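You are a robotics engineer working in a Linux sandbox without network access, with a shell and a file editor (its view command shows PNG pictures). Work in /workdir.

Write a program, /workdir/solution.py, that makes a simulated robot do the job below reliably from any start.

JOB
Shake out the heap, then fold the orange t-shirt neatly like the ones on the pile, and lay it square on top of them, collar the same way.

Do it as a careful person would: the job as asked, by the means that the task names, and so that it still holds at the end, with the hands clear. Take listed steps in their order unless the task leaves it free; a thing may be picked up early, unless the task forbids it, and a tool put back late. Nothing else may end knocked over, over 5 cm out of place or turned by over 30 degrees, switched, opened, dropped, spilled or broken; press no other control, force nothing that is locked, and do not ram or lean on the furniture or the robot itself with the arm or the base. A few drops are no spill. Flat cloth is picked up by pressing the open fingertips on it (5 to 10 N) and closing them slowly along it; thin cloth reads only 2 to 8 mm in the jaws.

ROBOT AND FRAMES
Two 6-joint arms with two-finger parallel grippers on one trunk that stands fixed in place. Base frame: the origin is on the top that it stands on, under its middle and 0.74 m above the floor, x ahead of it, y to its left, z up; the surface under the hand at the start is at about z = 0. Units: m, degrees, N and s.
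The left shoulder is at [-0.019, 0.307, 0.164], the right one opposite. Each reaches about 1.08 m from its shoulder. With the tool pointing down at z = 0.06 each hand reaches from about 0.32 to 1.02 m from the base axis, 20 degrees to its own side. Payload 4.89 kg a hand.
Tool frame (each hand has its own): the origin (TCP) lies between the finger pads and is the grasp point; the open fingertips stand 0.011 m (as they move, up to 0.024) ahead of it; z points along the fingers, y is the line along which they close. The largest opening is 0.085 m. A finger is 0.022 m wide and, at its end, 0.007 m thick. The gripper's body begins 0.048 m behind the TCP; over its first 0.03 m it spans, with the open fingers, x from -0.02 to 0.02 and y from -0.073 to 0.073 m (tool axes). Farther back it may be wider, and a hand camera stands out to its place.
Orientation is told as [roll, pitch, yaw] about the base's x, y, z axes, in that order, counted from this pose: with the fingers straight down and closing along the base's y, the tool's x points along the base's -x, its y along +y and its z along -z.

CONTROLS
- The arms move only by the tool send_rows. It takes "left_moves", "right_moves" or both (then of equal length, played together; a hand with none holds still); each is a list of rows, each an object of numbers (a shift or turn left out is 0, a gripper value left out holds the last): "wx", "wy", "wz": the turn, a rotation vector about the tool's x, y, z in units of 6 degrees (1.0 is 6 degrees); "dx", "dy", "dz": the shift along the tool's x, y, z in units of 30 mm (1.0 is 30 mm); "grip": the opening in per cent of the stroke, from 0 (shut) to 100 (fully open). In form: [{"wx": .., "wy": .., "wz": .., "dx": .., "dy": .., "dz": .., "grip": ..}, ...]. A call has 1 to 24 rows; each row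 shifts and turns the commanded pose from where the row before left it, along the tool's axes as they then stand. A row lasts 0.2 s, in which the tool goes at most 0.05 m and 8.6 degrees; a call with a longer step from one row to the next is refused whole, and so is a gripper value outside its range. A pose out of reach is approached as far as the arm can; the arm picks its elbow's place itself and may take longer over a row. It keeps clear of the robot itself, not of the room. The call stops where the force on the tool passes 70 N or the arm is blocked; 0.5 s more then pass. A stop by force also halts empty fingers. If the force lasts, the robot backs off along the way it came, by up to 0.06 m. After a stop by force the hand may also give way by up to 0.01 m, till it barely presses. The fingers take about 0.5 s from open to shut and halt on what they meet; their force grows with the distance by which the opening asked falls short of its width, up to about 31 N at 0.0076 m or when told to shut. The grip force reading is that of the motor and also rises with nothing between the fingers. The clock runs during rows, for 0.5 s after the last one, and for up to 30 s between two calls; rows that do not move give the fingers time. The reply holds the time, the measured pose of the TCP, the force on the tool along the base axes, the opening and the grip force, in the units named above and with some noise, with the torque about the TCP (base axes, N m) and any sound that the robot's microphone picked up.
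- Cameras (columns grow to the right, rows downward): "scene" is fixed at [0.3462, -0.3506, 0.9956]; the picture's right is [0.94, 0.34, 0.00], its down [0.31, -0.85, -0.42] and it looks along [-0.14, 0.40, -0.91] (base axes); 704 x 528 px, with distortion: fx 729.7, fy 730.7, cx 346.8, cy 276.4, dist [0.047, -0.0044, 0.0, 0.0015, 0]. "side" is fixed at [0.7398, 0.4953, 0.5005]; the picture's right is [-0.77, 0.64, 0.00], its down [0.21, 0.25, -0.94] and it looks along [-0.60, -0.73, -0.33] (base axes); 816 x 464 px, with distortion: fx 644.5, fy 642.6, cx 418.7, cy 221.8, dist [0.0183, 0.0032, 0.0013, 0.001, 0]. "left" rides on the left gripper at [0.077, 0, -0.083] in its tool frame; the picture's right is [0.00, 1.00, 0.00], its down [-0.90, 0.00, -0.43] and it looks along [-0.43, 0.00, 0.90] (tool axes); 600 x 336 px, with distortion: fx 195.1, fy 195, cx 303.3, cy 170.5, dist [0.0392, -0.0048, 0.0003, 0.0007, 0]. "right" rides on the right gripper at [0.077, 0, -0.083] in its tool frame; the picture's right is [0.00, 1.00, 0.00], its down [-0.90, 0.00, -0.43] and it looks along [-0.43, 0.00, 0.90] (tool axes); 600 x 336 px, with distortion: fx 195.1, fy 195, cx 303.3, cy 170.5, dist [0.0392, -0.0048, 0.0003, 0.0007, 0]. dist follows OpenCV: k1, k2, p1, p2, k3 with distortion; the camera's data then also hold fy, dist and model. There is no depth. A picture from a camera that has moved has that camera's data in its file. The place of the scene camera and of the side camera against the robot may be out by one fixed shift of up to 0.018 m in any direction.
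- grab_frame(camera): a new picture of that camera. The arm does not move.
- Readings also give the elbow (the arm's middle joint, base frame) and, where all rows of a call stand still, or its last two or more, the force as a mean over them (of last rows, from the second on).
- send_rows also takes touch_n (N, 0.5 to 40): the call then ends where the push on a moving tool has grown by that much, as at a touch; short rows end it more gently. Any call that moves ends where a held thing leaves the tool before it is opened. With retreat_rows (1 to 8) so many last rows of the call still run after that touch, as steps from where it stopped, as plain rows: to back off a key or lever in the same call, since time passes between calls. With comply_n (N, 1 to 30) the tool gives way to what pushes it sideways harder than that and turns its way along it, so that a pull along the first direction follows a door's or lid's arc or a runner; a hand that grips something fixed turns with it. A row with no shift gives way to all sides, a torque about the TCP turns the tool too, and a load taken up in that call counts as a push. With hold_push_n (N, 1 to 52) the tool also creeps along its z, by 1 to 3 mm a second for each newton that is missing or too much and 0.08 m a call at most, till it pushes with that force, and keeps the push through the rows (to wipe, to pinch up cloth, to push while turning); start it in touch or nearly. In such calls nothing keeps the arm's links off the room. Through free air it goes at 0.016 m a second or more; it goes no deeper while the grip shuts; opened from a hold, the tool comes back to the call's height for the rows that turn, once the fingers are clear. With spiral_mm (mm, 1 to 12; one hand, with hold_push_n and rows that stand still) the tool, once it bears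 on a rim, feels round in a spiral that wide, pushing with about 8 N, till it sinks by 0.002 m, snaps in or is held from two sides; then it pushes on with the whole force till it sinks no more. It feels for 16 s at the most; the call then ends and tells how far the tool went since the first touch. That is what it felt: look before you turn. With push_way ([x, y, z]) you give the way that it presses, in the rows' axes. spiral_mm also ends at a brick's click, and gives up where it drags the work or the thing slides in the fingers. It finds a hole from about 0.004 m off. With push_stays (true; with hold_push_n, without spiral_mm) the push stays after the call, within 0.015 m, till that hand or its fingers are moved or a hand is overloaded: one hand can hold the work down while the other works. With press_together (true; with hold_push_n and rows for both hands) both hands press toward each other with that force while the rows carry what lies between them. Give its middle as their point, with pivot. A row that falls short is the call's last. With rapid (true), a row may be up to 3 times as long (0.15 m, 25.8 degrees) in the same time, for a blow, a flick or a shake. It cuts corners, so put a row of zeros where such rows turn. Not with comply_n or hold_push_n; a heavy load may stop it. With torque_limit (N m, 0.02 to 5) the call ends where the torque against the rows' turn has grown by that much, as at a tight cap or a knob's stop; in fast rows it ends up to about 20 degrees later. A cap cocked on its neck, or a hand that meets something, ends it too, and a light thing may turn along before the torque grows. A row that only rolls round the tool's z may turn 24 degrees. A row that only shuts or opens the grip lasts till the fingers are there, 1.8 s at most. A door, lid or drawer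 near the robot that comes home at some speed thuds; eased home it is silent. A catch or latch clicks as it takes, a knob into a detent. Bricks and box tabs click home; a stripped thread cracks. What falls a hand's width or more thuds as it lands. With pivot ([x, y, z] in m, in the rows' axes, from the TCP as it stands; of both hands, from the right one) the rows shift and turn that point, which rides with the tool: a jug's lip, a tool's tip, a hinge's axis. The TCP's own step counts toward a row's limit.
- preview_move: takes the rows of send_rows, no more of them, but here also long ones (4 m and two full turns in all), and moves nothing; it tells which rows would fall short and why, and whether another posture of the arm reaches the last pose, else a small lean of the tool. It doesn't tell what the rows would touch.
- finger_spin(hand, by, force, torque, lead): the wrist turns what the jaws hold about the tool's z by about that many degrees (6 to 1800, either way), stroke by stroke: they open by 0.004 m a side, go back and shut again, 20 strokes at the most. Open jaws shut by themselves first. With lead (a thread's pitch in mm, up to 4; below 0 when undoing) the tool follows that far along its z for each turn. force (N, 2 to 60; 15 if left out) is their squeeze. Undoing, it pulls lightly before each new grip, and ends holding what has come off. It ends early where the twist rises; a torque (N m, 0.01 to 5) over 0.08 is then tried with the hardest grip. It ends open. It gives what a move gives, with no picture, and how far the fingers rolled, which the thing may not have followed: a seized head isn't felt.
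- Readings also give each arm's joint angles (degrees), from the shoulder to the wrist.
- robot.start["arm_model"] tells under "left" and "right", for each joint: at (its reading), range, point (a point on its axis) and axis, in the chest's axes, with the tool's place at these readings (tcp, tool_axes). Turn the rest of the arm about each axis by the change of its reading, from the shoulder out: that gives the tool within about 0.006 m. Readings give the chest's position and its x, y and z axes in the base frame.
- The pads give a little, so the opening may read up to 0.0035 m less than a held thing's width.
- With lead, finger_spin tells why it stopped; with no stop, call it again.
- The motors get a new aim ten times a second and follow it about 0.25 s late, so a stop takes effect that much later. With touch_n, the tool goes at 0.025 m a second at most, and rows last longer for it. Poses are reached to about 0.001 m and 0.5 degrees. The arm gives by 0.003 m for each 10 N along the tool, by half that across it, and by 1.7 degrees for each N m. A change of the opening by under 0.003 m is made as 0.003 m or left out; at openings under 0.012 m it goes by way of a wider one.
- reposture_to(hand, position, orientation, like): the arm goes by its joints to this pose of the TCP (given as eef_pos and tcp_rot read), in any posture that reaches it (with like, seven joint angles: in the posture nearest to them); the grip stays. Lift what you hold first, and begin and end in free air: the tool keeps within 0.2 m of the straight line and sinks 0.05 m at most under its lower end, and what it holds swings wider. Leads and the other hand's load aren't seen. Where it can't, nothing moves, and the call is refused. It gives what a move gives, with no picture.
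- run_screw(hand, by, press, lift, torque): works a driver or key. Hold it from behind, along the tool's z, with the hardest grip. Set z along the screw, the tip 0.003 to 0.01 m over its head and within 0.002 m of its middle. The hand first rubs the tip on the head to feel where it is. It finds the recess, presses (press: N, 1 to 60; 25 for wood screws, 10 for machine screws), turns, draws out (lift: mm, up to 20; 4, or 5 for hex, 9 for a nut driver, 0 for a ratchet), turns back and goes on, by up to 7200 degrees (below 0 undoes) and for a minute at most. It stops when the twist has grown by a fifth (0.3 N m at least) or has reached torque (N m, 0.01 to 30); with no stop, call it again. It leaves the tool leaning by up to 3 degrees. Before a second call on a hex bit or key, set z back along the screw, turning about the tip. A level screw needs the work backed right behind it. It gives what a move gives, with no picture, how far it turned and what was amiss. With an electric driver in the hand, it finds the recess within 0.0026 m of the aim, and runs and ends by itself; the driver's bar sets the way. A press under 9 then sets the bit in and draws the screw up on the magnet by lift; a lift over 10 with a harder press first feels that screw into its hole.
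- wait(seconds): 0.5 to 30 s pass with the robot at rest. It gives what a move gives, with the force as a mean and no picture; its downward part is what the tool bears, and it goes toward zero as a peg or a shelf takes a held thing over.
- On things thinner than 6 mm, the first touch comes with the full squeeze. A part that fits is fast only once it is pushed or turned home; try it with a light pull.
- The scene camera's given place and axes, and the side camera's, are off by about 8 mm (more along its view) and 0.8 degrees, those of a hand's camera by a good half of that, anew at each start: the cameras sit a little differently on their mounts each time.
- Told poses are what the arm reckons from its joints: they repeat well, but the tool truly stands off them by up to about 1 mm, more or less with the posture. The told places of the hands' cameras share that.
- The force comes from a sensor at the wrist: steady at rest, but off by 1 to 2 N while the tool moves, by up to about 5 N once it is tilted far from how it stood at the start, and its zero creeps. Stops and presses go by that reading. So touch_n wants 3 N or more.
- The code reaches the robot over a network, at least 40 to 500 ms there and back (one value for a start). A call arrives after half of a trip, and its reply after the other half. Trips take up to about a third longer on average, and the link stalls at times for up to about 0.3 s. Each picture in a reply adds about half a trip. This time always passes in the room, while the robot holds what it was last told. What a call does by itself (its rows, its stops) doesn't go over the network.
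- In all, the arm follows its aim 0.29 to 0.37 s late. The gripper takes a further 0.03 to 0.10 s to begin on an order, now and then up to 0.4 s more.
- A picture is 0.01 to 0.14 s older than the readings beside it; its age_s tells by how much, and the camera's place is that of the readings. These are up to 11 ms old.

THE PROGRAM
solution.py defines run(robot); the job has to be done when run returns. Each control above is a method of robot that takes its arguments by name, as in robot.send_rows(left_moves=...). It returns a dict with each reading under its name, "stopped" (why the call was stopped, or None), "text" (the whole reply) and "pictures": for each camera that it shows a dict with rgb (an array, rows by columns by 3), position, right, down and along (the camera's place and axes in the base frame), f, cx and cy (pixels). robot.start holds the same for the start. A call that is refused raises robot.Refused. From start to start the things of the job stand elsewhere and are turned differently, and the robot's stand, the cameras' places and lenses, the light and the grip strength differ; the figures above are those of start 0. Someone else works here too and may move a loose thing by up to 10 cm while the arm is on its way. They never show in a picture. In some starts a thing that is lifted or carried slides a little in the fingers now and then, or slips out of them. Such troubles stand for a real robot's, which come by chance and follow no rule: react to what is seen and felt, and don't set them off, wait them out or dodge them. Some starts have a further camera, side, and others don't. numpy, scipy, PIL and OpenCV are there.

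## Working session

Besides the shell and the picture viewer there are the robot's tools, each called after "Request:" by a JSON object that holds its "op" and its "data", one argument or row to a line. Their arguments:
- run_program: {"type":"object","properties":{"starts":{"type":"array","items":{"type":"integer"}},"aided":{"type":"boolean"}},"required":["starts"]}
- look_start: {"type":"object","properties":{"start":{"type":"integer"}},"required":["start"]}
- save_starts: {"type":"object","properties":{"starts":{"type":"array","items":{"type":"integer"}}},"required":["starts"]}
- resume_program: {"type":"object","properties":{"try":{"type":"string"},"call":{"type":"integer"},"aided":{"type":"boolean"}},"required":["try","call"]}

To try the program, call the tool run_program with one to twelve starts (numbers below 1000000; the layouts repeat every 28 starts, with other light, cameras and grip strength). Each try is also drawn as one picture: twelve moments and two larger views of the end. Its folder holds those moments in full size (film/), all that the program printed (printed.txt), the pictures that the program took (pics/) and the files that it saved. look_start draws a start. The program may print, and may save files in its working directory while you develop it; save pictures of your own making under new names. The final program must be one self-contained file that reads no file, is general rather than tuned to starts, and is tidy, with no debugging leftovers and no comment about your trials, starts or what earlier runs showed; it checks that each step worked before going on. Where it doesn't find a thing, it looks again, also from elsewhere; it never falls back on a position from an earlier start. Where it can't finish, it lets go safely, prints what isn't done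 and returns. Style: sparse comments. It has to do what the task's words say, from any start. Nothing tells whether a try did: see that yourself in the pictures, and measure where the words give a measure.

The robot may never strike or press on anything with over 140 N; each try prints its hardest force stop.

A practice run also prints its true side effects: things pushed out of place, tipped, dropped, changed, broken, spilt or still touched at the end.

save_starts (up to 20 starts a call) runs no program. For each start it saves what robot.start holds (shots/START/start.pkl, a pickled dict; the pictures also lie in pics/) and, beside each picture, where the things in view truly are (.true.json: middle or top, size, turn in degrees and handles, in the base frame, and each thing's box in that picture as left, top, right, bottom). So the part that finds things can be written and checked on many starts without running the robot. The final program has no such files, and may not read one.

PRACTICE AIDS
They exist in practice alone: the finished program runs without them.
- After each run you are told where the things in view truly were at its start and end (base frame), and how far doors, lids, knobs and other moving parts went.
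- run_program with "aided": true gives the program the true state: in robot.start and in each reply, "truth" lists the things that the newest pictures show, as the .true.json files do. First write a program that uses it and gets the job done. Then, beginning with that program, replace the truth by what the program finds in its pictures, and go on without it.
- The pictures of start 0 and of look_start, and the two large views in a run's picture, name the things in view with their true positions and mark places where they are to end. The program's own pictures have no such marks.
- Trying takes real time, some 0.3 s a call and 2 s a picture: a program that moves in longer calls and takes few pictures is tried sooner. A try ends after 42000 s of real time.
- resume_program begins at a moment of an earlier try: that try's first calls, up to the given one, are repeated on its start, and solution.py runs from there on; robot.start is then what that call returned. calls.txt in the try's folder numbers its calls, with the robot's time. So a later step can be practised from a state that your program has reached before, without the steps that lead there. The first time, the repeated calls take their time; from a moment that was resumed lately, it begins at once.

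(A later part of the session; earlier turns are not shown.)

```bash
cd /workdir && cat dev/p_hand.py
```

```text
# ------------------------------------------------------------- cloth handling

def fingertips(width):
    """How far the fingertips stand ahead of the TCP at this opening."""
    return np.sqrt(0.0575 ** 2 - (width / 2 - 0.005) ** 2) - 0.0335


class Hands(Rig):
    def __init__(self, robot):
        super().__init__(robot)
        self.bias = {h: np.zeros(3) for h in HANDS}

    def fingers(self, hands, width, rows=3):
        self.grip.update({h: width / 0.00085 for h in hands})
        self.pause(rows, hands)

    def unbiased(self, hand, pic):
        return dict(pic, position=pic["position"] + self.pose[hand][1] @ self.bias[hand])

    def photo(self, hand):
        return self.unbiased(hand, self.look(hand))

    @staticmethod
    def view_pose(target, yaw, back, height=0.5):
        axes = spin(heading(yaw - 90), np.degrees(np.arctan2(back, height)) - 15) @ down(yaw)
        return at(target, height) - back * heading(yaw) - axes @ [0.077, 0, -0.083], axes

    def view(self, hand, target, yaws=(), avoid=None):
        """Take a picture from above a place."""
        self.grip[hand] = 100.0
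        things = np.vstack([MAST, swollen(self.body(OTHER[hand]), APART), capsules() if avoid is None else avoid])
        straight = bearing(at(target) - self.arm[hand].base)
        options = []
        for k, yaw in enumerate([*yaws, *straight + np.array([0, -30, 30, -60, 60, -90, 90])]):
            for back in (0.0, 0.08, 0.16, 0.24):
                pose = self.view_pose(target, yaw, back)
                cost = 0.3 * k + 20 * (k >= len(yaws)) + (back / 0.07) ** 2
                options.append((self.strain(hand, pose, things)[0] + cost, pose))
        self.travel({hand: min(options, key=lambda o: o[0])[1]}, avoid)
        return self.photo(hand)

    def park(self, hand):
        p = np.array([0.42, 0.5 * self.arm[hand].side, 0.38])
        if np.linalg.norm(self.pose[hand][0] - p) > 0.02:
            self.travel({hand: (p, down(bearing(p - self.arm[hand].base)))})

    def hover(self, hand, place, yaw, width):
        """Bring the fingertips down to a place; gives the pose that puts them on any other."""
        def pose(spot):
            return {hand: (spot + fingertips(width) * UP, down(yaw))}

        self.grip[hand] = min(width / 0.00085, 100.0)
        self.travel(pose(place + 0.05 * UP))
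        self.glide(pose(place))
        self.send()
        return pose

    def touch(self, hand, place, high, low):
        """The height at which the fingertips meet something."""
        pose = self.hover(hand, at(place, high), bearing(place - self.arm[hand].base), 0.085)
        self.glide(pose(at(place, low)), speed=0.03)
        self.play(touch_n=3.5)
        height = self.pose[hand][0][2] - fingertips(0.085)
        self.pause(2, (hand,))
        self.lift((hand,), 0.1)
        return height

    def dab(self, hand, places):
        """Dab the open fingertips on a row of places, one finger to each side of it."""
        line, out, rise = bearing(places[-1] - places[0]), bearing(places[0] - self.arm[hand].base), 0.045 * UP
        pose = self.hover(hand, places[0] + rise, out + wrapped(2 * (line - out)) / 2, 0.045)
        for place in places:
            self.glide(pose(place + rise))
            self.glide(pose(place), speed=0.12)
            self.pause(1, (hand,))
            self.glide(pose(place + rise))
        self.lift((hand,), 0.05)
        self.send()

    def carry(self, *legs, speed=0.24, square=True):
        """Lead held cloth through places; the jaws turn into line with it, or else keep their angle to it."""
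        hands = list(legs[0])
        places = [{h: self.tip(h) for h in hands}]
        for leg in legs:
            here = places[-1]
            count = 1 + int(max(np.linalg.norm(leg[h] - here[h]) for h in hands) / 0.13)
            places += [{h: here[h] + (leg[h] - here[h]) * k / count for h in hands} for k in range(1, count + 1)]
        paths = {}
        for h in hands:
            yaw, paths[h] = bearing(-self.upright[h][:, 0]), []
            for last, place in zip(places, places[1:]):
                out = bearing(place[h] - self.arm[h].base)
                line, before = (bearing(p[OTHER[h]] - p[h]) if len(hands) == 2 else out for p in (place, last))
                yaw = wrapped(yaw, out)
                yaw += np.clip(wrapped(line, out) - yaw, -30, 30) if square else wrapped(line - before)
                paths[h].append((place[h], down(yaw)))
        self.steer(paths, speed)

    def span(self):
        """The frame midway between both hands that has the left one on its left, and their distance."""
        left, right = self.tip("left"), self.tip("right")
        return Frame((left + right) / 2, bearing(left - right) - 90), np.linalg.norm(left - right)

    def bring(self, frame, width, *stations, **options):
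        """Carry with both hands level and that far apart, through stations (ahead, height) in a frame."""
        here, apart = self.span()
        height, turn = self.tip("left")[2], frame.angle - here.angle
        count = 1 + int(abs(wrapped(turn)) / 20)
        legs = []
        for t in np.arange(1, count) / count:
            between = Frame(here.origin + t * (frame(stations[0][0]) - here.origin), here.angle + t * wrapped(turn))
            half = (apart + t * (width - apart)) / 2
            legs.append({h: between(0, half * self.arm[h].side, height + t * (stations[0][1] - height)) for h in HANDS})
        legs += [{h: frame(a, width / 2 * self.arm[h].side, z) for h in HANDS} for a, z in stations]
        self.carry(*legs, **options)

    def lift(self, hands, by, speed=0.24):
        self.glide({h: (self.pose[h][0] + by * UP, self.pose[h][1]) for h in hands}, speed=speed)

    def shake(self, hands, times=2, depth=0.13):
        for by in (-depth, depth) * times:
            self.lift(hands, by, 0.72)
            self.pause(1, hands)

    def stretch(self):
        """Move both hands apart till the cloth between them is taut; gives their distance."""
        frame, width = self.span()
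        slack = None
        while True:
            self.pause(3)
            self.send()
            pull = (self.force("right") - self.force("left")) @ frame.left / 2
            slack = min(pull, 1.1) if slack is None else slack
            if pull > slack + 1.7 or width > 0.76:
                return width
            step = 0.04 if pull < slack + 0.9 else 0.025
            width += step
            self.glide({h: (p + step / 2 * self.arm[h].side * frame.left, axes) for h, (p, axes) in self.pose.items()})

    def grasps(self, spots, height, play):
        """Poses to pinch at the spots {hand: (place, closing direction)}, the best first."""
        options = {h: [] for h in spots}
        for h, (place, jaw) in spots.items():
            for flip, yaw, tilt in itertools.product((90, -90), (0, -play / 2, play / 2, -play, play), (0, -12, 12, -24, 24, -36, 36)):
                upright = down(bearing(jaw) + flip + yaw)
                axes = spin(upright[:, 1], tilt) @ upright
                pose = place + height * -axes[:, 2], axes
                cost, q = self.strain(h, pose, MAST)
                if q is not None:
                    if len(spots) == 2:
                        cost += 3 * (upright[:, 0] @ (spots[OTHER[h]][0] - place) > 0)
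                    options[h].append((cost + (2 * yaw / play) ** 2 + (tilt / 18) ** 2 + (q[5] / 150) ** 2, pose, upright))
            options[h] = sorted(options[h], key=lambda o: o[0])[:25]
        for choice in sorted(itertools.product(*options.values()), key=lambda c: sum(o[0] for o in c)):
            poses = {h: o[1] for h, o in zip(spots, choice)}
            if self.joints(poses) and self.joints({h: (p + 0.07 * UP, axes) for h, (p, axes) in poses.items()}):
                yield poses, {h: o[2] for h, o in zip(spots, choice)}

    def pinch(self, spots, width=0.055, play=30, then=None, feel=False, thick=None):
        """Press the open fingertips on the cloth and close them, in a way that lets `then` follow."""
        hands = tuple(spots)
        self.grip.update({h: width / 0.00085 for h in hands})
        tried = []
        for poses, upright in self.grasps(spots, fingertips(width) + 0.005, play):
            def rehearsal():
                self.grip.update({h: 0.0 for h in hands})
                self.pose, self.q, self.upright = {**self.pose, **poses}, self.joints(poses), {**self.upright, **upright}
                then()

            if sum(all(turn_between(upright[h], old[h]) < 90 for h in hands) for old in tried) < 2:
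                tried.append(upright)
                if then is None or self.possible(rehearsal):
                    with contextlib.suppress(Failed):
                        self.travel({h: (p + 0.06 * UP, axes) for h, (p, axes) in poses.items()})
                        break
        else:
            raise OutOfReach("the cloth lies out of reach")
        self.upright = {**self.upright, **upright}
        if feel:
            self.send()
            self.glide(poses, speed=0.1)
            self.play(touch_n=4)
        else:
            self.glide(poses, speed=0.2)
            self.send()
        self.pause(2, hands)
        for _ in range(3):
            start = {h: min(self.opening(h), width) for h in hands}
            for share in (0.8, 0.6, 0.4, 0.2, 0):
                self.grip.update({h: start[h] / 0.00085 * share for h in hands})
                self.pause(1, hands)
            if not self.play(hold_push_n=7):
                break
        if not all(self.holds(h) for h in hands) or thick and self.opening(thick) < 0.005:
            self.release(hands, width)
            raise Missed("the fingers did not catch the cloth")

    def release(self, hands, width=0.05, rise=0.1, stroke=None):
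        """Let go and rise; a stroke on the way lays down the roll of cloth that stands between the fingers."""
        if self.queue:
            self.send()
        self.fingers(hands, width)
        self.send()
        if stroke is not None:
            self.carry(*({h: self.tip(h) + 0.008 * UP + way for h in hands} for way in (0, stroke)), speed=0.08, square=False)
        self.carry({h: self.tip(h) + rise * UP for h in hands}, square=False)

    def free(self, hand):
        """Let go with this hand, and bring it up if it is low."""
        if self.grip[hand] == 0:
            self.fingers((hand,), 0.06)
            self.send()
        if self.tip(hand)[2] < 0.1:
            self.lift((hand,), 0.13 - self.tip(hand)[2])
```

```bash
cd /workdir && cat dev/jd.py && python3 dev/jd.py 021 2040,2041,2042,2043,2044,2045,2046,2047,2048,2049,2050,2051; ls tries 2>/dev/null | tail -30; ls
```

```text
import sys
from t8 import *
# jd.py run starts : final top view of unaided tries in the pile's true frame (camera error taken out by the picture of the bare pile)
run=sys.argv[1]; ims=[]
for s in sys.argv[2].split(','):
    d=f'runs/{run}_start{s}'; L=int(s)%28; cam='left' if L==4 else 'right'
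    tr=max([t for f in glob.glob(f'shots/{L}/pics/*.true.json') for t in json.load(open(f))['things'] if t['name'][0]=='f'],key=lambda t:t['centre'][2])
    F=Frame(tr['centre'],tr['yaw']+90); ps=[loadpic(f) for f in sorted(glob.glob(d+f'/pics/*_{cam}.png'))]
    last=ps[-1]; same=[p for p in ps[:-1] if np.linalg.norm(p['position']-last['position'])<.03]; bare=same[0]
    c=Chart(bare,.03); pa=[p for p in patches(c.cloth,.05) if sample(p,F.origin[None])[0]>.5][0]; _,f0,l0,w0=fit_folded(c.cloth,c.bare,pa); _,m0=find_print(Chart(bare,.039),F.box(-.1,.1,-.1,.1),F.angle+np.arange(-8,9,2))
    shift=f0.origin-F(-.0035); G_=Frame(F.origin+shift,F.angle)
    c1=Chart(last,.052); _,m1=find_print(Chart(last,.06),F.box(-.1,.1,-.1,.1),F.angle+np.arange(-14,15,2))
    pa=[p for p in patches(c1.cloth,.05) if sample(p,F.origin[None])[0]>.5][0]; a,b=G_.local(GRID[pa])
    print(s,'bare pile %.3f x %.3f'%(l0,w0),'| outline a %.3f..%.3f b %.3f..%.3f'%(a.min(),a.max(),b.min(),b.max()),'| print shift %.3f %.3f turn %.1f'%(*m0.local(m1.origin),m1.angle-m0.angle))
    r=.001; n=240; a,b=np.meshgrid(np.arange(n,-n,-1)*r,np.arange(n,-n,-1)*r,indexing='ij')
    u,v=project(last,G_(a,b,.052)); im=cv2.remap(last['rgb'],u.astype('f4'),v.astype('f4'),cv2.INTER_CUBIC)
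    g=im.astype(float); k=g[140:340,160:320].mean((0,1)); im=np.clip((g-k)*1.7+k*1.05,0,255).astype(np.uint8)
    for g,col in((0,(0,255,0)),(25,(0,0,255)),(-25,(0,0,255))): cv2.rectangle(im,(n-143-g,n-186-g),(n+143+g,n+186+g),col,1)
    cv2.putText(im,s,(5,20),0,.7,(255,0,0),2); ims.append(im)
save('v/fin.jpg',tile(ims,4))
2040 bare pile 0.344 x 0.269 | outline a -0.197..0.175 b -0.145..0.150 | print shift 0.000 -0.003 turn -2.1
2041 bare pile 0.358 x 0.279 | outline a -0.180..0.182 b -0.138..0.165 | print shift 0.010 0.015 turn 1.5
2042 bare pile 0.351 x 0.274 | outline a -0.192..0.170 b -0.156..0.143 | print shift -0.001 -0.003 turn -1.9
2043 bare pile 0.348 x 0.271 | outline a -0.194..0.162 b -0.152..0.147 | print shift -0.007 -0.000 turn -0.5
2044 bare pile 0.355 x 0.277 | outline a -0.197..0.172 b -0.147..0.153 | print shift -0.001 0.006 turn -0.3
2045 bare pile 0.347 x 0.270 | outline a -0.188..0.174 b -0.154..0.141 | print shift 0.005 -0.002 turn 2.2
2046 bare pile 0.352 x 0.274 | outline a -0.207..0.162 b -0.156..0.142 | print shift -0.010 -0.007 turn -2.8
2047 bare pile 0.357 x 0.278 | outline a -0.197..0.163 b -0.154..0.151 | print shift -0.011 -0.003 turn -2.3
2048 bare pile 0.347 x 0.270 | outline a -0.183..0.168 b -0.142..0.148 | print shift -0.002 0.003 turn -5.1
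2049 bare pile 0.340 x 0.265 | outline a -0.186..0.162 b -0.131..0.153 | print shift 0.002 0.003 turn -0.2
2050 bare pile 0.355 x 0.276 | outline a -0.216..0.155 b -0.175..0.132 | print shift -0.029 -0.025 turn -6.3
2051 bare pile 0.350 x 0.273 | outline a -0.200..0.168 b -0.145..0.150 | print shift 0.001 -0.003 turn -0.5
__pycache__
dev
dev_007
dev_008
dev_012
dev_014
dev_017
pics
runs
shots
solution.py
start0
v
```

View /workdir/v/fin.jpg

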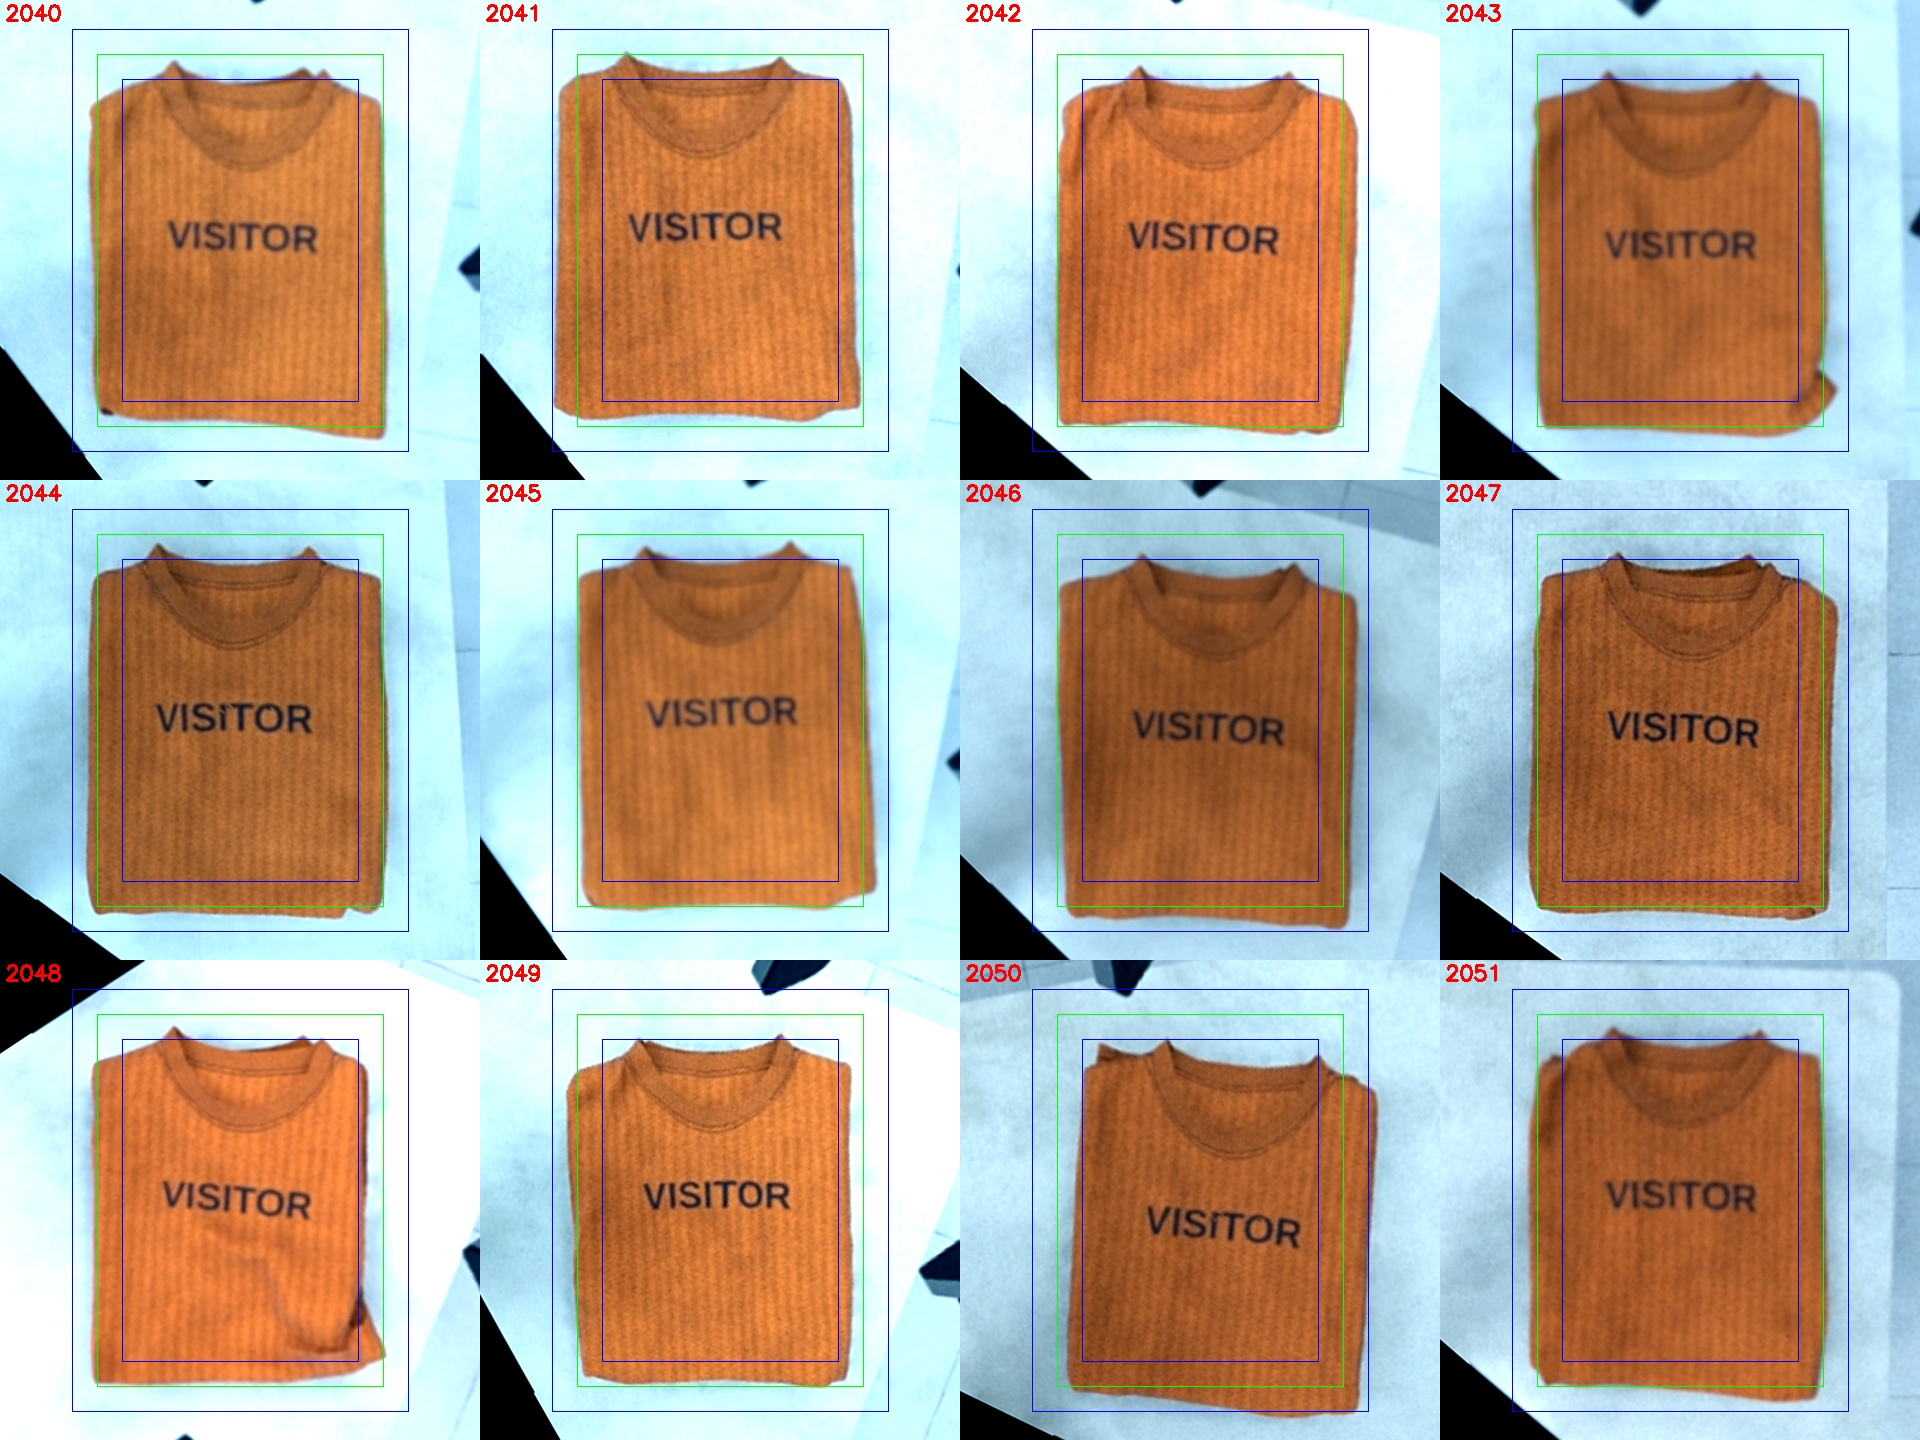

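```bash
cd /workdir && ls runs | tail -20; ls runs/021_start2050; cat dev/d1.py
```

```text
018_start2034
018_start2035
018_start2036
018_start2037
018_start2038
018_start2039
019_start2028
020_start2028
021_start2040
021_start2041
021_start2042
021_start2043
021_start2044
021_start2045
021_start2046
021_start2047
021_start2048
021_start2049
021_start2050
021_start2051
calls.txt
film
film.png
log.txt
meta.pkl
pics
printed.txt
solution.py

VAR={}
#VAR
VAR={L:dict(stroke=k%2) for k,L in enumerate([24,25,26,27,0,1,2,3,5,6,4,7])}
P=dict(notes=7)
class MockJob(Job):
    def read_table(s,pics):
        import json,glob
        L=s.L; tr=max([t for f in glob.glob(f'/workdir/shots/{L}/pics/*.true.json') for t in json.load(open(f))['things'] if t['name'][0]=='f'],key=lambda t:t['centre'][2])
        s.tp=Frame(tr['centre'],tr['yaw']+90); s.heap=at(s.spy.tr['centre']); s.edge=.5 if L in(2,3,10,15,26) else .45
        s.side=-1 if L==4 else 1; s.near='right' if s.side>0 else 'left'; s.table=Frame((0,0),45*s.side,s.side); s.middle=s.table(s.edge-.245,-.235); s.rig.rim=s.table.ahead,s.edge
        s.n=0; s.rng=np.random.default_rng(int(MOCK)); s.J=lambda k: s.rng.uniform(-k,k)*(MOCK!='1'); s.looks=getattr(s,'looks',0)+1
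        return s.tp.origin
    def feel_top(s):
        if 'relook' in FAULT and s.looks<3: raise NotSeen('mock')
        s.top=.032; Job.feel_top(s); s.level=.039; s.rig.bias[s.near]*=0
    def outline(s,pic): return s.tp,np.array([.349,.273]),Frame(s.tp(.008),s.tp.angle)
    def study(s,hand,place,read):
        n=[0]
        def r(pic):
            n[0]+=1
            if n[0]==1 and 'relook' in FAULT: raise NotSeen('mock')
            return read(pic)
        return Job.study(s,hand,place,r)
    def read_top(s,pic,above=0): return s.mark
    def check(s,pic):
        s.checks=getattr(s,'checks',0)+1
        if 'redo' in FAULT and s.checks==1: raise Failed('mock redo')
    def shirt(s,c,z=0,region=True):
        import inspect; who=[f.function for f in inspect.stack()[1:3]]
        if who[0]=='find_heap':
            p=at(s.spy.tr['own_corners'][2]); q=s.heap
            if getattr(s,'flipped',0): p=s.table(.15,-.47); q=s.table(.2,-.2)
        elif who[0]=='pinch_end': p=Frame(s.middle,55*(1 if s.rig.holds('left') else -1))(-.15+s.J(.06),s.J(.04)); q=s.middle
        else: p=s.middle+[-.02+s.J(.06),-.1+s.J(.06),0]; q=p+[.1,.04,0]
        f=Frame(p,bearing(q-p)+s.J(25)); a,b=f.local(GRID); return (a>0)&(a<.12)&(abs(b)<a*.5)|(np.hypot(a-.15,b)<.09)
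    def lower_end(s,*c):
        import inspect; who=inspect.stack()[1].function
        if who=='pinch_corner': return s.shirt(c),None
        s.n+=1; diag=s.n in(1,3)
        globals()['find_hem']=lambda *a: None if diag or (s.n==2 and 'curl' in FAULT) else (s.middle+[-.02+s.J(.035),.25+s.J(.03),0],s.middle+[-.045+s.J(.035),-.21+s.J(.03),0])
        if s.n==2 and 'curl' not in FAULT: s.n=9
        return np.ones(100 if diag else 5000),None
    def read_flat(s,pic,lane):
        s.flats=getattr(s,'flats',0)+1
        if 'flip' in FAULT and s.flats==1: s.flipped=1; raise Failed('mock flip',(OTHER[s.near],unit(-s.table.left-.4*s.table.ahead)))
        return Frame(lane(-.11+s.J(.04),s.J(.02)),lane.angle+s.J(5))
    def read_half(s,pic,bench): e=Frame(bench(s.J(.02),s.J(.02)),bench.angle+s.J(4)); return e,.185,s.J(.02)
FAULT=__import__('os').environ.get('FAULT','')
def run(robot):
    import pickle,traceback,inspect,io
    out=_sys.stdout
    _sys.stdout=open('log.txt','w') if not MOCK else io.StringIO() if 'quiet' in FAULT else out
    L=layout(robot); spy=Spy(robot); P.update(VAR.get(L,{})); print('layout',L,VAR.get(L))
    job=(MockJob if MOCK else Job)(spy); job.L=L; job.spy=spy; rig=job.rig; meta=[]; notes=[]
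    if MOCK:
        ws=iter([.77,.66]*9)
        def stretch():
            w=next(ws); rig.bring(rig.span()[0],w,(0,.6)); rig.send(); return w
        rig.stretch=stretch
    photo=rig.photo
    def logged(h):
        pic=photo(h); meta.append(dict({k:v for k,v in pic.items() if k!='rgb'},call=spy.n,cam=h,truth=spy.tr,who=[f.function for f in inspect.stack()[1:5]])); return pic
    rig.photo=logged
    fault=[P.pop('f',None)]
    if fault[0]=='right': job.keeper='right'
    if fault[0]=='redo':
        chk=job.check
        def check(pic):
            chk(pic)
            if fault.pop() if fault else 0: raise Failed('forced redo')
        job.check=check
    if fault[0] in('slip','drop') and not MOCK:
        shake=rig.shake
        def faulty(hands,*a):
            who=inspect.stack()[1].function
            if fault and (fault[0],who) in(('slip','lay_flat'),('drop','trail')):
                fault.pop(); rig.send(); rig._read(spy.send_rows(left_moves=[dict(grip=30.)]*3)); rig._read(spy.send_rows(left_moves=[dict(grip=0.)]*3))
            shake(hands,*a)
        rig.shake=faulty
    shake0,release0,pat0=rig.shake,rig.release,job.pat
    def shake(hands,*a):
        if inspect.stack()[1].function!='lay_flat' or not P.get('whip'): return shake0(hands,*a)
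        shake0(hands); f,w=rig.span(); A=dict(rig.pose); rig.bring(f,w,(.13,.72),speed=.72); B=dict(rig.pose); rig.pause(1)
        for pose in (A,B,A,B,A):
            rig.glide(pose,speed=.72); rig.pause(1)
        rig.pause(6)
    def release(hands,width=.05,rise=.1,stroke=None):
        if inspect.stack()[1].function=='stack' and not P.get('stroke',1): stroke=None
        release0(hands,width,rise,stroke)
    def report(tag):
        t=spy.tr; c=np.array(t['corners']); tp=[x for x in spy.start['truth'] if x['name'][0]=='f']; print(tag,t['top_z'],t['corners']); notes.append('%s %.3f'%(tag,t['top_z']))
    def pat():
        rig.park(OTHER[job.near]); rig.view(job.near,job.pile.origin)
        if not MOCK: report('PRE')
        pat0()
        if not MOCK: spy.grab_frame(camera='scene'); report('POST')
    rig.shake,rig.release,job.pat=shake,release,pat
    for name in ('survey','get_hold','take_tip','spread','take_hem','lay_flat','halve','track_pile','stack','pat','check'):
        def wrap(f,name=name):
            def g(*a,**k):
                print('==',name,flush=True)
                try: r=f(*a,**k)
                except Failed as e:
                    notes.append('%s@%d: %s %s'%(name,spy.n,str(e)[:60],[f.name+':%d'%f.lineno for f in traceback.extract_tb(e.__traceback__)][1:4])); print('!!',notes[-1],flush=True)
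                    if not MOCK: spy.grab_frame(camera='scene')
                    if len(notes)>=P.get('notes',4): raise RuntimeError('enough')
                    raise
                if name=='survey':
                    print('edge',job.table.angle,job.edge,'top',job.top,'bias',rig.bias[job.near],'pile',job.pile.origin,job.pile.angle,job.size,'mark',job.pile.local(job.mark.origin))
                if name==P.get('stop'): notes.append('edge %.1f %.3f top %.3f pile %s %.1f'%(job.table.angle,job.edge,job.top,np.round(job.pile.origin[:2],3),job.pile.angle) if name=='survey' else ''); raise RuntimeError('stop')
                return r
            return g
        setattr(job,name,wrap(getattr(job,name)))
    try:
        job.run(); notes.append('ok')
    except Exception as e:
        traceback.print_exc(file=_sys.stdout); notes.append('FAILED %r'%e)
    if not MOCK:
        for c in ('side','scene'):
            if c in robot.start['pictures']: q=spy.grab_frame(camera=c)
        print('END',q.get('truth'))
        pickle.dump(dict(meta=meta,pile=hasattr(job,'pile') and (job.pile.origin,job.pile.angle,job.size,job.top),end=q.get('truth')),open('meta.pkl','wb'))
        _sys.stdout.close()
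    _sys.stdout=out; print(L,'t=%.0f'%spy.last['time_s'],'; '.join(notes))
```

```bash
cd /workdir && cat dev/dbg.py | head -80; grep -n "==" runs/021_start2050/log.txt; sed -n '/== halve/,/== stack/p' runs/021_start2050/log.txt | cut -c1-260
```

```text
import time as _time, sys as _sys
class Spy:
    def __init__(s,r): s.r=r; s.start=r.start; s.Refused=r.Refused; s.t0=_time.time(); s.n=0; s.last=r.start; s.tr=None; s._truth(r.start,False)
    def _truth(s,q,show=True):
        for t in q.get('truth') or []:
            if t['name'].startswith('orange'):
                s.tr=t
                if show: print('      T',t['own_corners'],t['neck'],'open',t['lies_open'],'top',t['top_z'])
    def __getattr__(s,name):
        def f(**kw):
            q=getattr(s.r,name)(**kw); s.n+=1
            if 'time_s' in q:
                s.last=q
                n=len(kw.get('left_moves') or kw.get('right_moves') or [])
                print('%3d %s%d%s t=%.1f r=%.0f'%(s.n,name[:4],n,''.join(' '+k[:5] for k in kw if 'moves' not in k),q['time_s'],_time.time()-s.t0),q['stopped'] or '',*['|%s %.3f %.3f %.3f F%.1f,%.1f,%.1f o%.1f'%(h[0],*q[h+'_eef_pos'],*q[h+'_wrist_force'],1000*q[h+'_opening']) for h in HANDS],'open',[t.get('lies_open') for t in q.get('truth') or []][:1],flush=True)
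                ex=[l for l in q['text'].split('\n') if l and not l.startswith(('time_s','left','right','chest'))]
                if ex: print('      X',ex)
                s._truth(q,False)
            else:
                print('%3d %s %s'%(s.n,name,kw.get('camera','')),flush=True); s._truth(q,kw.get('camera')!='side')
            return q
        return f
def layout(robot):
    for t in robot.start.get('truth') or []:
        if tuple(t['centre'][:2]) in PILES: return PILES[tuple(t['centre'][:2])]
PILES={(0.578, -0.368): 0, (0.548, -0.406): 1, (0.589, -0.248): 2, (0.565, -0.341): 3, (0.441, 0.491): 4, (0.593, -0.359): 5, (0.549, -0.305): 6, (0.61, -0.35): 7, (0.588, -0.411): 8, (0.601, -0.354): 9, (0.55, -0.34): 10, (0.558, -0.395): 11, (0.548, -0.371): 12, (0.559, -0.296): 13, (0.576, -0.345): 14, (0.573, -0.236): 15, (0.607, -0.373): 16, (0.555, -0.355): 17, (0.587, -0.366): 18, (0.571, -0.303): 19, (0.58, -0.344): 20, (0.559, -0.315): 21, (0.575, -0.382): 22, (0.574, -0.291): 23, (0.577, -0.398): 24, (0.521, -0.393): 25, (0.578, -0.254): 26, (0.566, -0.374): 27}
2:== survey
21:== get_hold
22:== track_pile
31:== take_tip
40:== spread
53:== take_hem
59:== lay_flat
68:== halve
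78:== track_pile
82:== stack
93:== pat
110:== check
== halve
 47 send14 rapid t=118.8 r=3989  |l 0.421 0.499 0.380 F-0.2,0.0,-0.3 o50.1 |r 0.304 0.079 0.400 F-0.6,-0.8,0.3 o85.1 open [0.57]
 48 grab_frame right
      T [[0.612, 0.085, -0.179], [0.333, 0.384, -0.175], [-0.009, 0.117, 0.024], [0.395, -0.205, 0.001]] [0.221, -0.007, 0.002] open 0.57 top 0.037
 49 send7 rapid t=122.9 r=4011  |l 0.204 0.228 0.025 F-0.3,0.0,-0.3 o54.9 |r 0.477 -0.040 0.024 F-0.5,-0.7,0.7 o55.2 open [0.57]
 50 send7 hold_ t=126.8 r=4167  |l 0.204 0.228 0.028 F1.2,0.4,6.1 o3.9 |r 0.477 -0.040 0.027 F-0.5,-1.3,7.3 o3.6 open [0.57]
 51 send8 rapid t=130.0 r=4295  |l 0.181 0.210 0.452 F-0.4,0.0,-1.2 o3.6 |r 0.452 -0.068 0.451 F-0.2,0.9,-2.0 o3.6 open [0.12]
 52 send16 rapid t=134.1 r=4454  |l 0.445 0.295 0.415 F-0.4,-0.5,-1.1 o3.6 |r 0.072 0.156 0.414 F0.5,-0.2,-1.7 o3.6 open [0.12]
 53 send14 t=137.7 r=4608  |l 0.569 -0.063 0.033 F-0.5,1.5,1.2 o3.6 |r 0.201 -0.195 0.032 F-0.3,0.5,2.5 o3.6 open [0.48]
 54 send3 t=139.6 r=4691  |l 0.569 -0.064 0.033 F-0.2,0.6,-0.3 o40.3 |r 0.202 -0.195 0.031 F-0.1,-0.5,-0.3 o39.5 open [0.48]
== track_pile
 55 send21 rapid t=144.9 r=4784  |l 0.421 0.500 0.380 F0.4,0.0,-0.8 o40.9 |r 0.598 -0.295 0.400 F0.3,-0.9,-0.4 o85.1 open [0.48]
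 56 grab_frame right
      T [[0.076, 0.077, 0.002], [0.436, 0.2, 0.001], [0.566, 0.095, -0.118], [0.064, -0.051, 0.001]] [0.285, 0.177, 0.005] open 0.48 top 0.041
== stack
```

```bash
cd /workdir && grep -h "^END" runs/021_start2048/log.txt | cut -c1-1800
```

```text
END [{'name': 'orange t-shirt', 'centre': [0.465, 0.475, 0.051], 'corners': [[0.552, 0.291, 0.056], [0.638, 0.565, 0.064], [0.356, 0.662, 0.049], [0.251, 0.413, 0.042]], 'top_z': 0.09, 'own_corners': [[0.323, 0.507, 0.041], [0.374, 0.529, 0.041], [0.437, 0.415, 0.04], [0.422, 0.544, 0.054]], 'lies_open': 0.28, 'neck': [0.302, 0.564, 0.041]}, {'name': 'folded orange t-shirt', 'centre': [0.441, 0.491, 0.029], 'size': [0.286, 0.372, 0.02], 'yaw': 67.0, 'tilt': 0, 'foot_top_z': [0.02, 0.039]}, {'name': 'folded orange t-shirt', 'centre': [0.442, 0.491, 0.009], 'size': [0.286, 0.372, 0.02], 'yaw': 64.0, 'tilt': 0, 'foot_top_z': [-0.004, 0.022]}]
```

```bash
cd /workdir && cat > dev/tc.py <<'E'
import sys,ast,glob,numpy as np
for f in sorted(glob.glob(f'runs/{sys.argv[1]}_start*/log.txt')):
    l=[x for x in open(f) if x.startswith('END')]
    if not l: continue
    T=ast.literal_eval(l[0][4:]); s=[t for t in T if t['name'][0]=='o'][0]; p=max([t for t in T if t['name'][0]=='f'],key=lambda t:t['centre'][2])
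    y=np.radians(p['yaw']+90); R=np.array([[np.cos(y),np.sin(y)],[-np.sin(y),np.cos(y)]])
    c=(np.array(s['corners'])[:,:2]-p['centre'][:2])@R.T; n=R@(np.array(s['neck'][:2])-p['centre'][:2]); m=R@(np.array(s['centre'][:2])-p['centre'][:2])
    o=np.lexsort((c[:,1]>0,c[:,0]>0)); 
    print(f[-12:-8],' '.join('(%+.3f %+.3f z%.3f)'%(*c[i],s['corners'][i][2]) for i in o),'neck %+.3f %+.3f z%.3f'%(*n,s['neck'][2]),'c %+.3f %+.3f'%tuple(m),'top',s['top_z'],s['lies_open'])
E
python3 dev/tc.py 021
```

```text
2040 (-0.204 -0.139 z0.061) (-0.180 +0.135 z0.063) (+0.135 -0.146 z0.048) (+0.124 +0.145 z0.068) neck +0.155 -0.011 z0.041 c -0.031 -0.002 top 0.076 0.3
2041 (-0.167 -0.146 z0.067) (-0.168 +0.145 z0.057) (+0.149 -0.134 z0.055) (+0.139 +0.145 z0.048) neck +0.162 +0.001 z0.041 c -0.020 -0.003 top 0.081 0.29
2042 (-0.182 -0.132 z0.056) (-0.178 +0.140 z0.055) (+0.146 -0.137 z0.054) (+0.135 +0.145 z0.051) neck +0.158 -0.003 z0.041 c -0.024 +0.001 top 0.081 0.3
2043 (-0.152 -0.153 z0.050) (-0.179 +0.130 z0.065) (+0.145 -0.143 z0.049) (+0.143 +0.135 z0.065) neck +0.161 -0.007 z0.041 c -0.025 -0.004 top 0.081 0.29
2044 (-0.174 -0.139 z0.064) (-0.182 +0.130 z0.064) (+0.148 -0.144 z0.050) (+0.150 +0.136 z0.049) neck +0.164 +0.002 z0.041 c -0.022 -0.004 top 0.083 0.3
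2045 (-0.168 -0.152 z0.059) (-0.181 +0.136 z0.054) (+0.158 -0.131 z0.049) (+0.146 +0.147 z0.052) neck +0.166 +0.005 z0.041 c -0.021 -0.002 top 0.072 0.3
2046 (-0.182 -0.133 z0.060) (-0.177 +0.137 z0.056) (+0.138 -0.144 z0.040) (+0.147 +0.152 z0.054) neck +0.162 -0.004 z0.041 c -0.020 +0.004 top 0.076 0.3
2047 (-0.180 -0.143 z0.058) (-0.180 +0.137 z0.046) (+0.123 -0.156 z0.042) (+0.141 +0.135 z0.058) neck +0.149 -0.011 z0.043 c -0.029 -0.002 top 0.076 0.29
2048 (-0.152 -0.145 z0.064) (-0.180 +0.141 z0.056) (+0.145 -0.124 z0.049) (+0.144 +0.146 z0.042) neck +0.156 -0.013 z0.041 c -0.028 +0.005 top 0.09 0.28
2049 (-0.189 -0.130 z0.049) (-0.182 +0.137 z0.049) (+0.142 -0.141 z0.047) (+0.129 +0.144 z0.060) neck +0.155 +0.007 z0.041 c -0.028 +0.003 top 0.076 0.3
2050 (-0.170 -0.142 z0.061) (-0.168 +0.132 z0.051) (+0.145 -0.144 z0.050) (+0.174 +0.132 z0.058) neck +0.164 -0.009 z0.044 c -0.013 -0.000 top 0.073 0.3
2051 (-0.194 -0.132 z0.062) (-0.177 +0.138 z0.052) (+0.145 -0.141 z0.051) (+0.138 +0.138 z0.053) neck +0.158 -0.008 z0.041 c -0.028 +0.000 top 0.079 0.29
```

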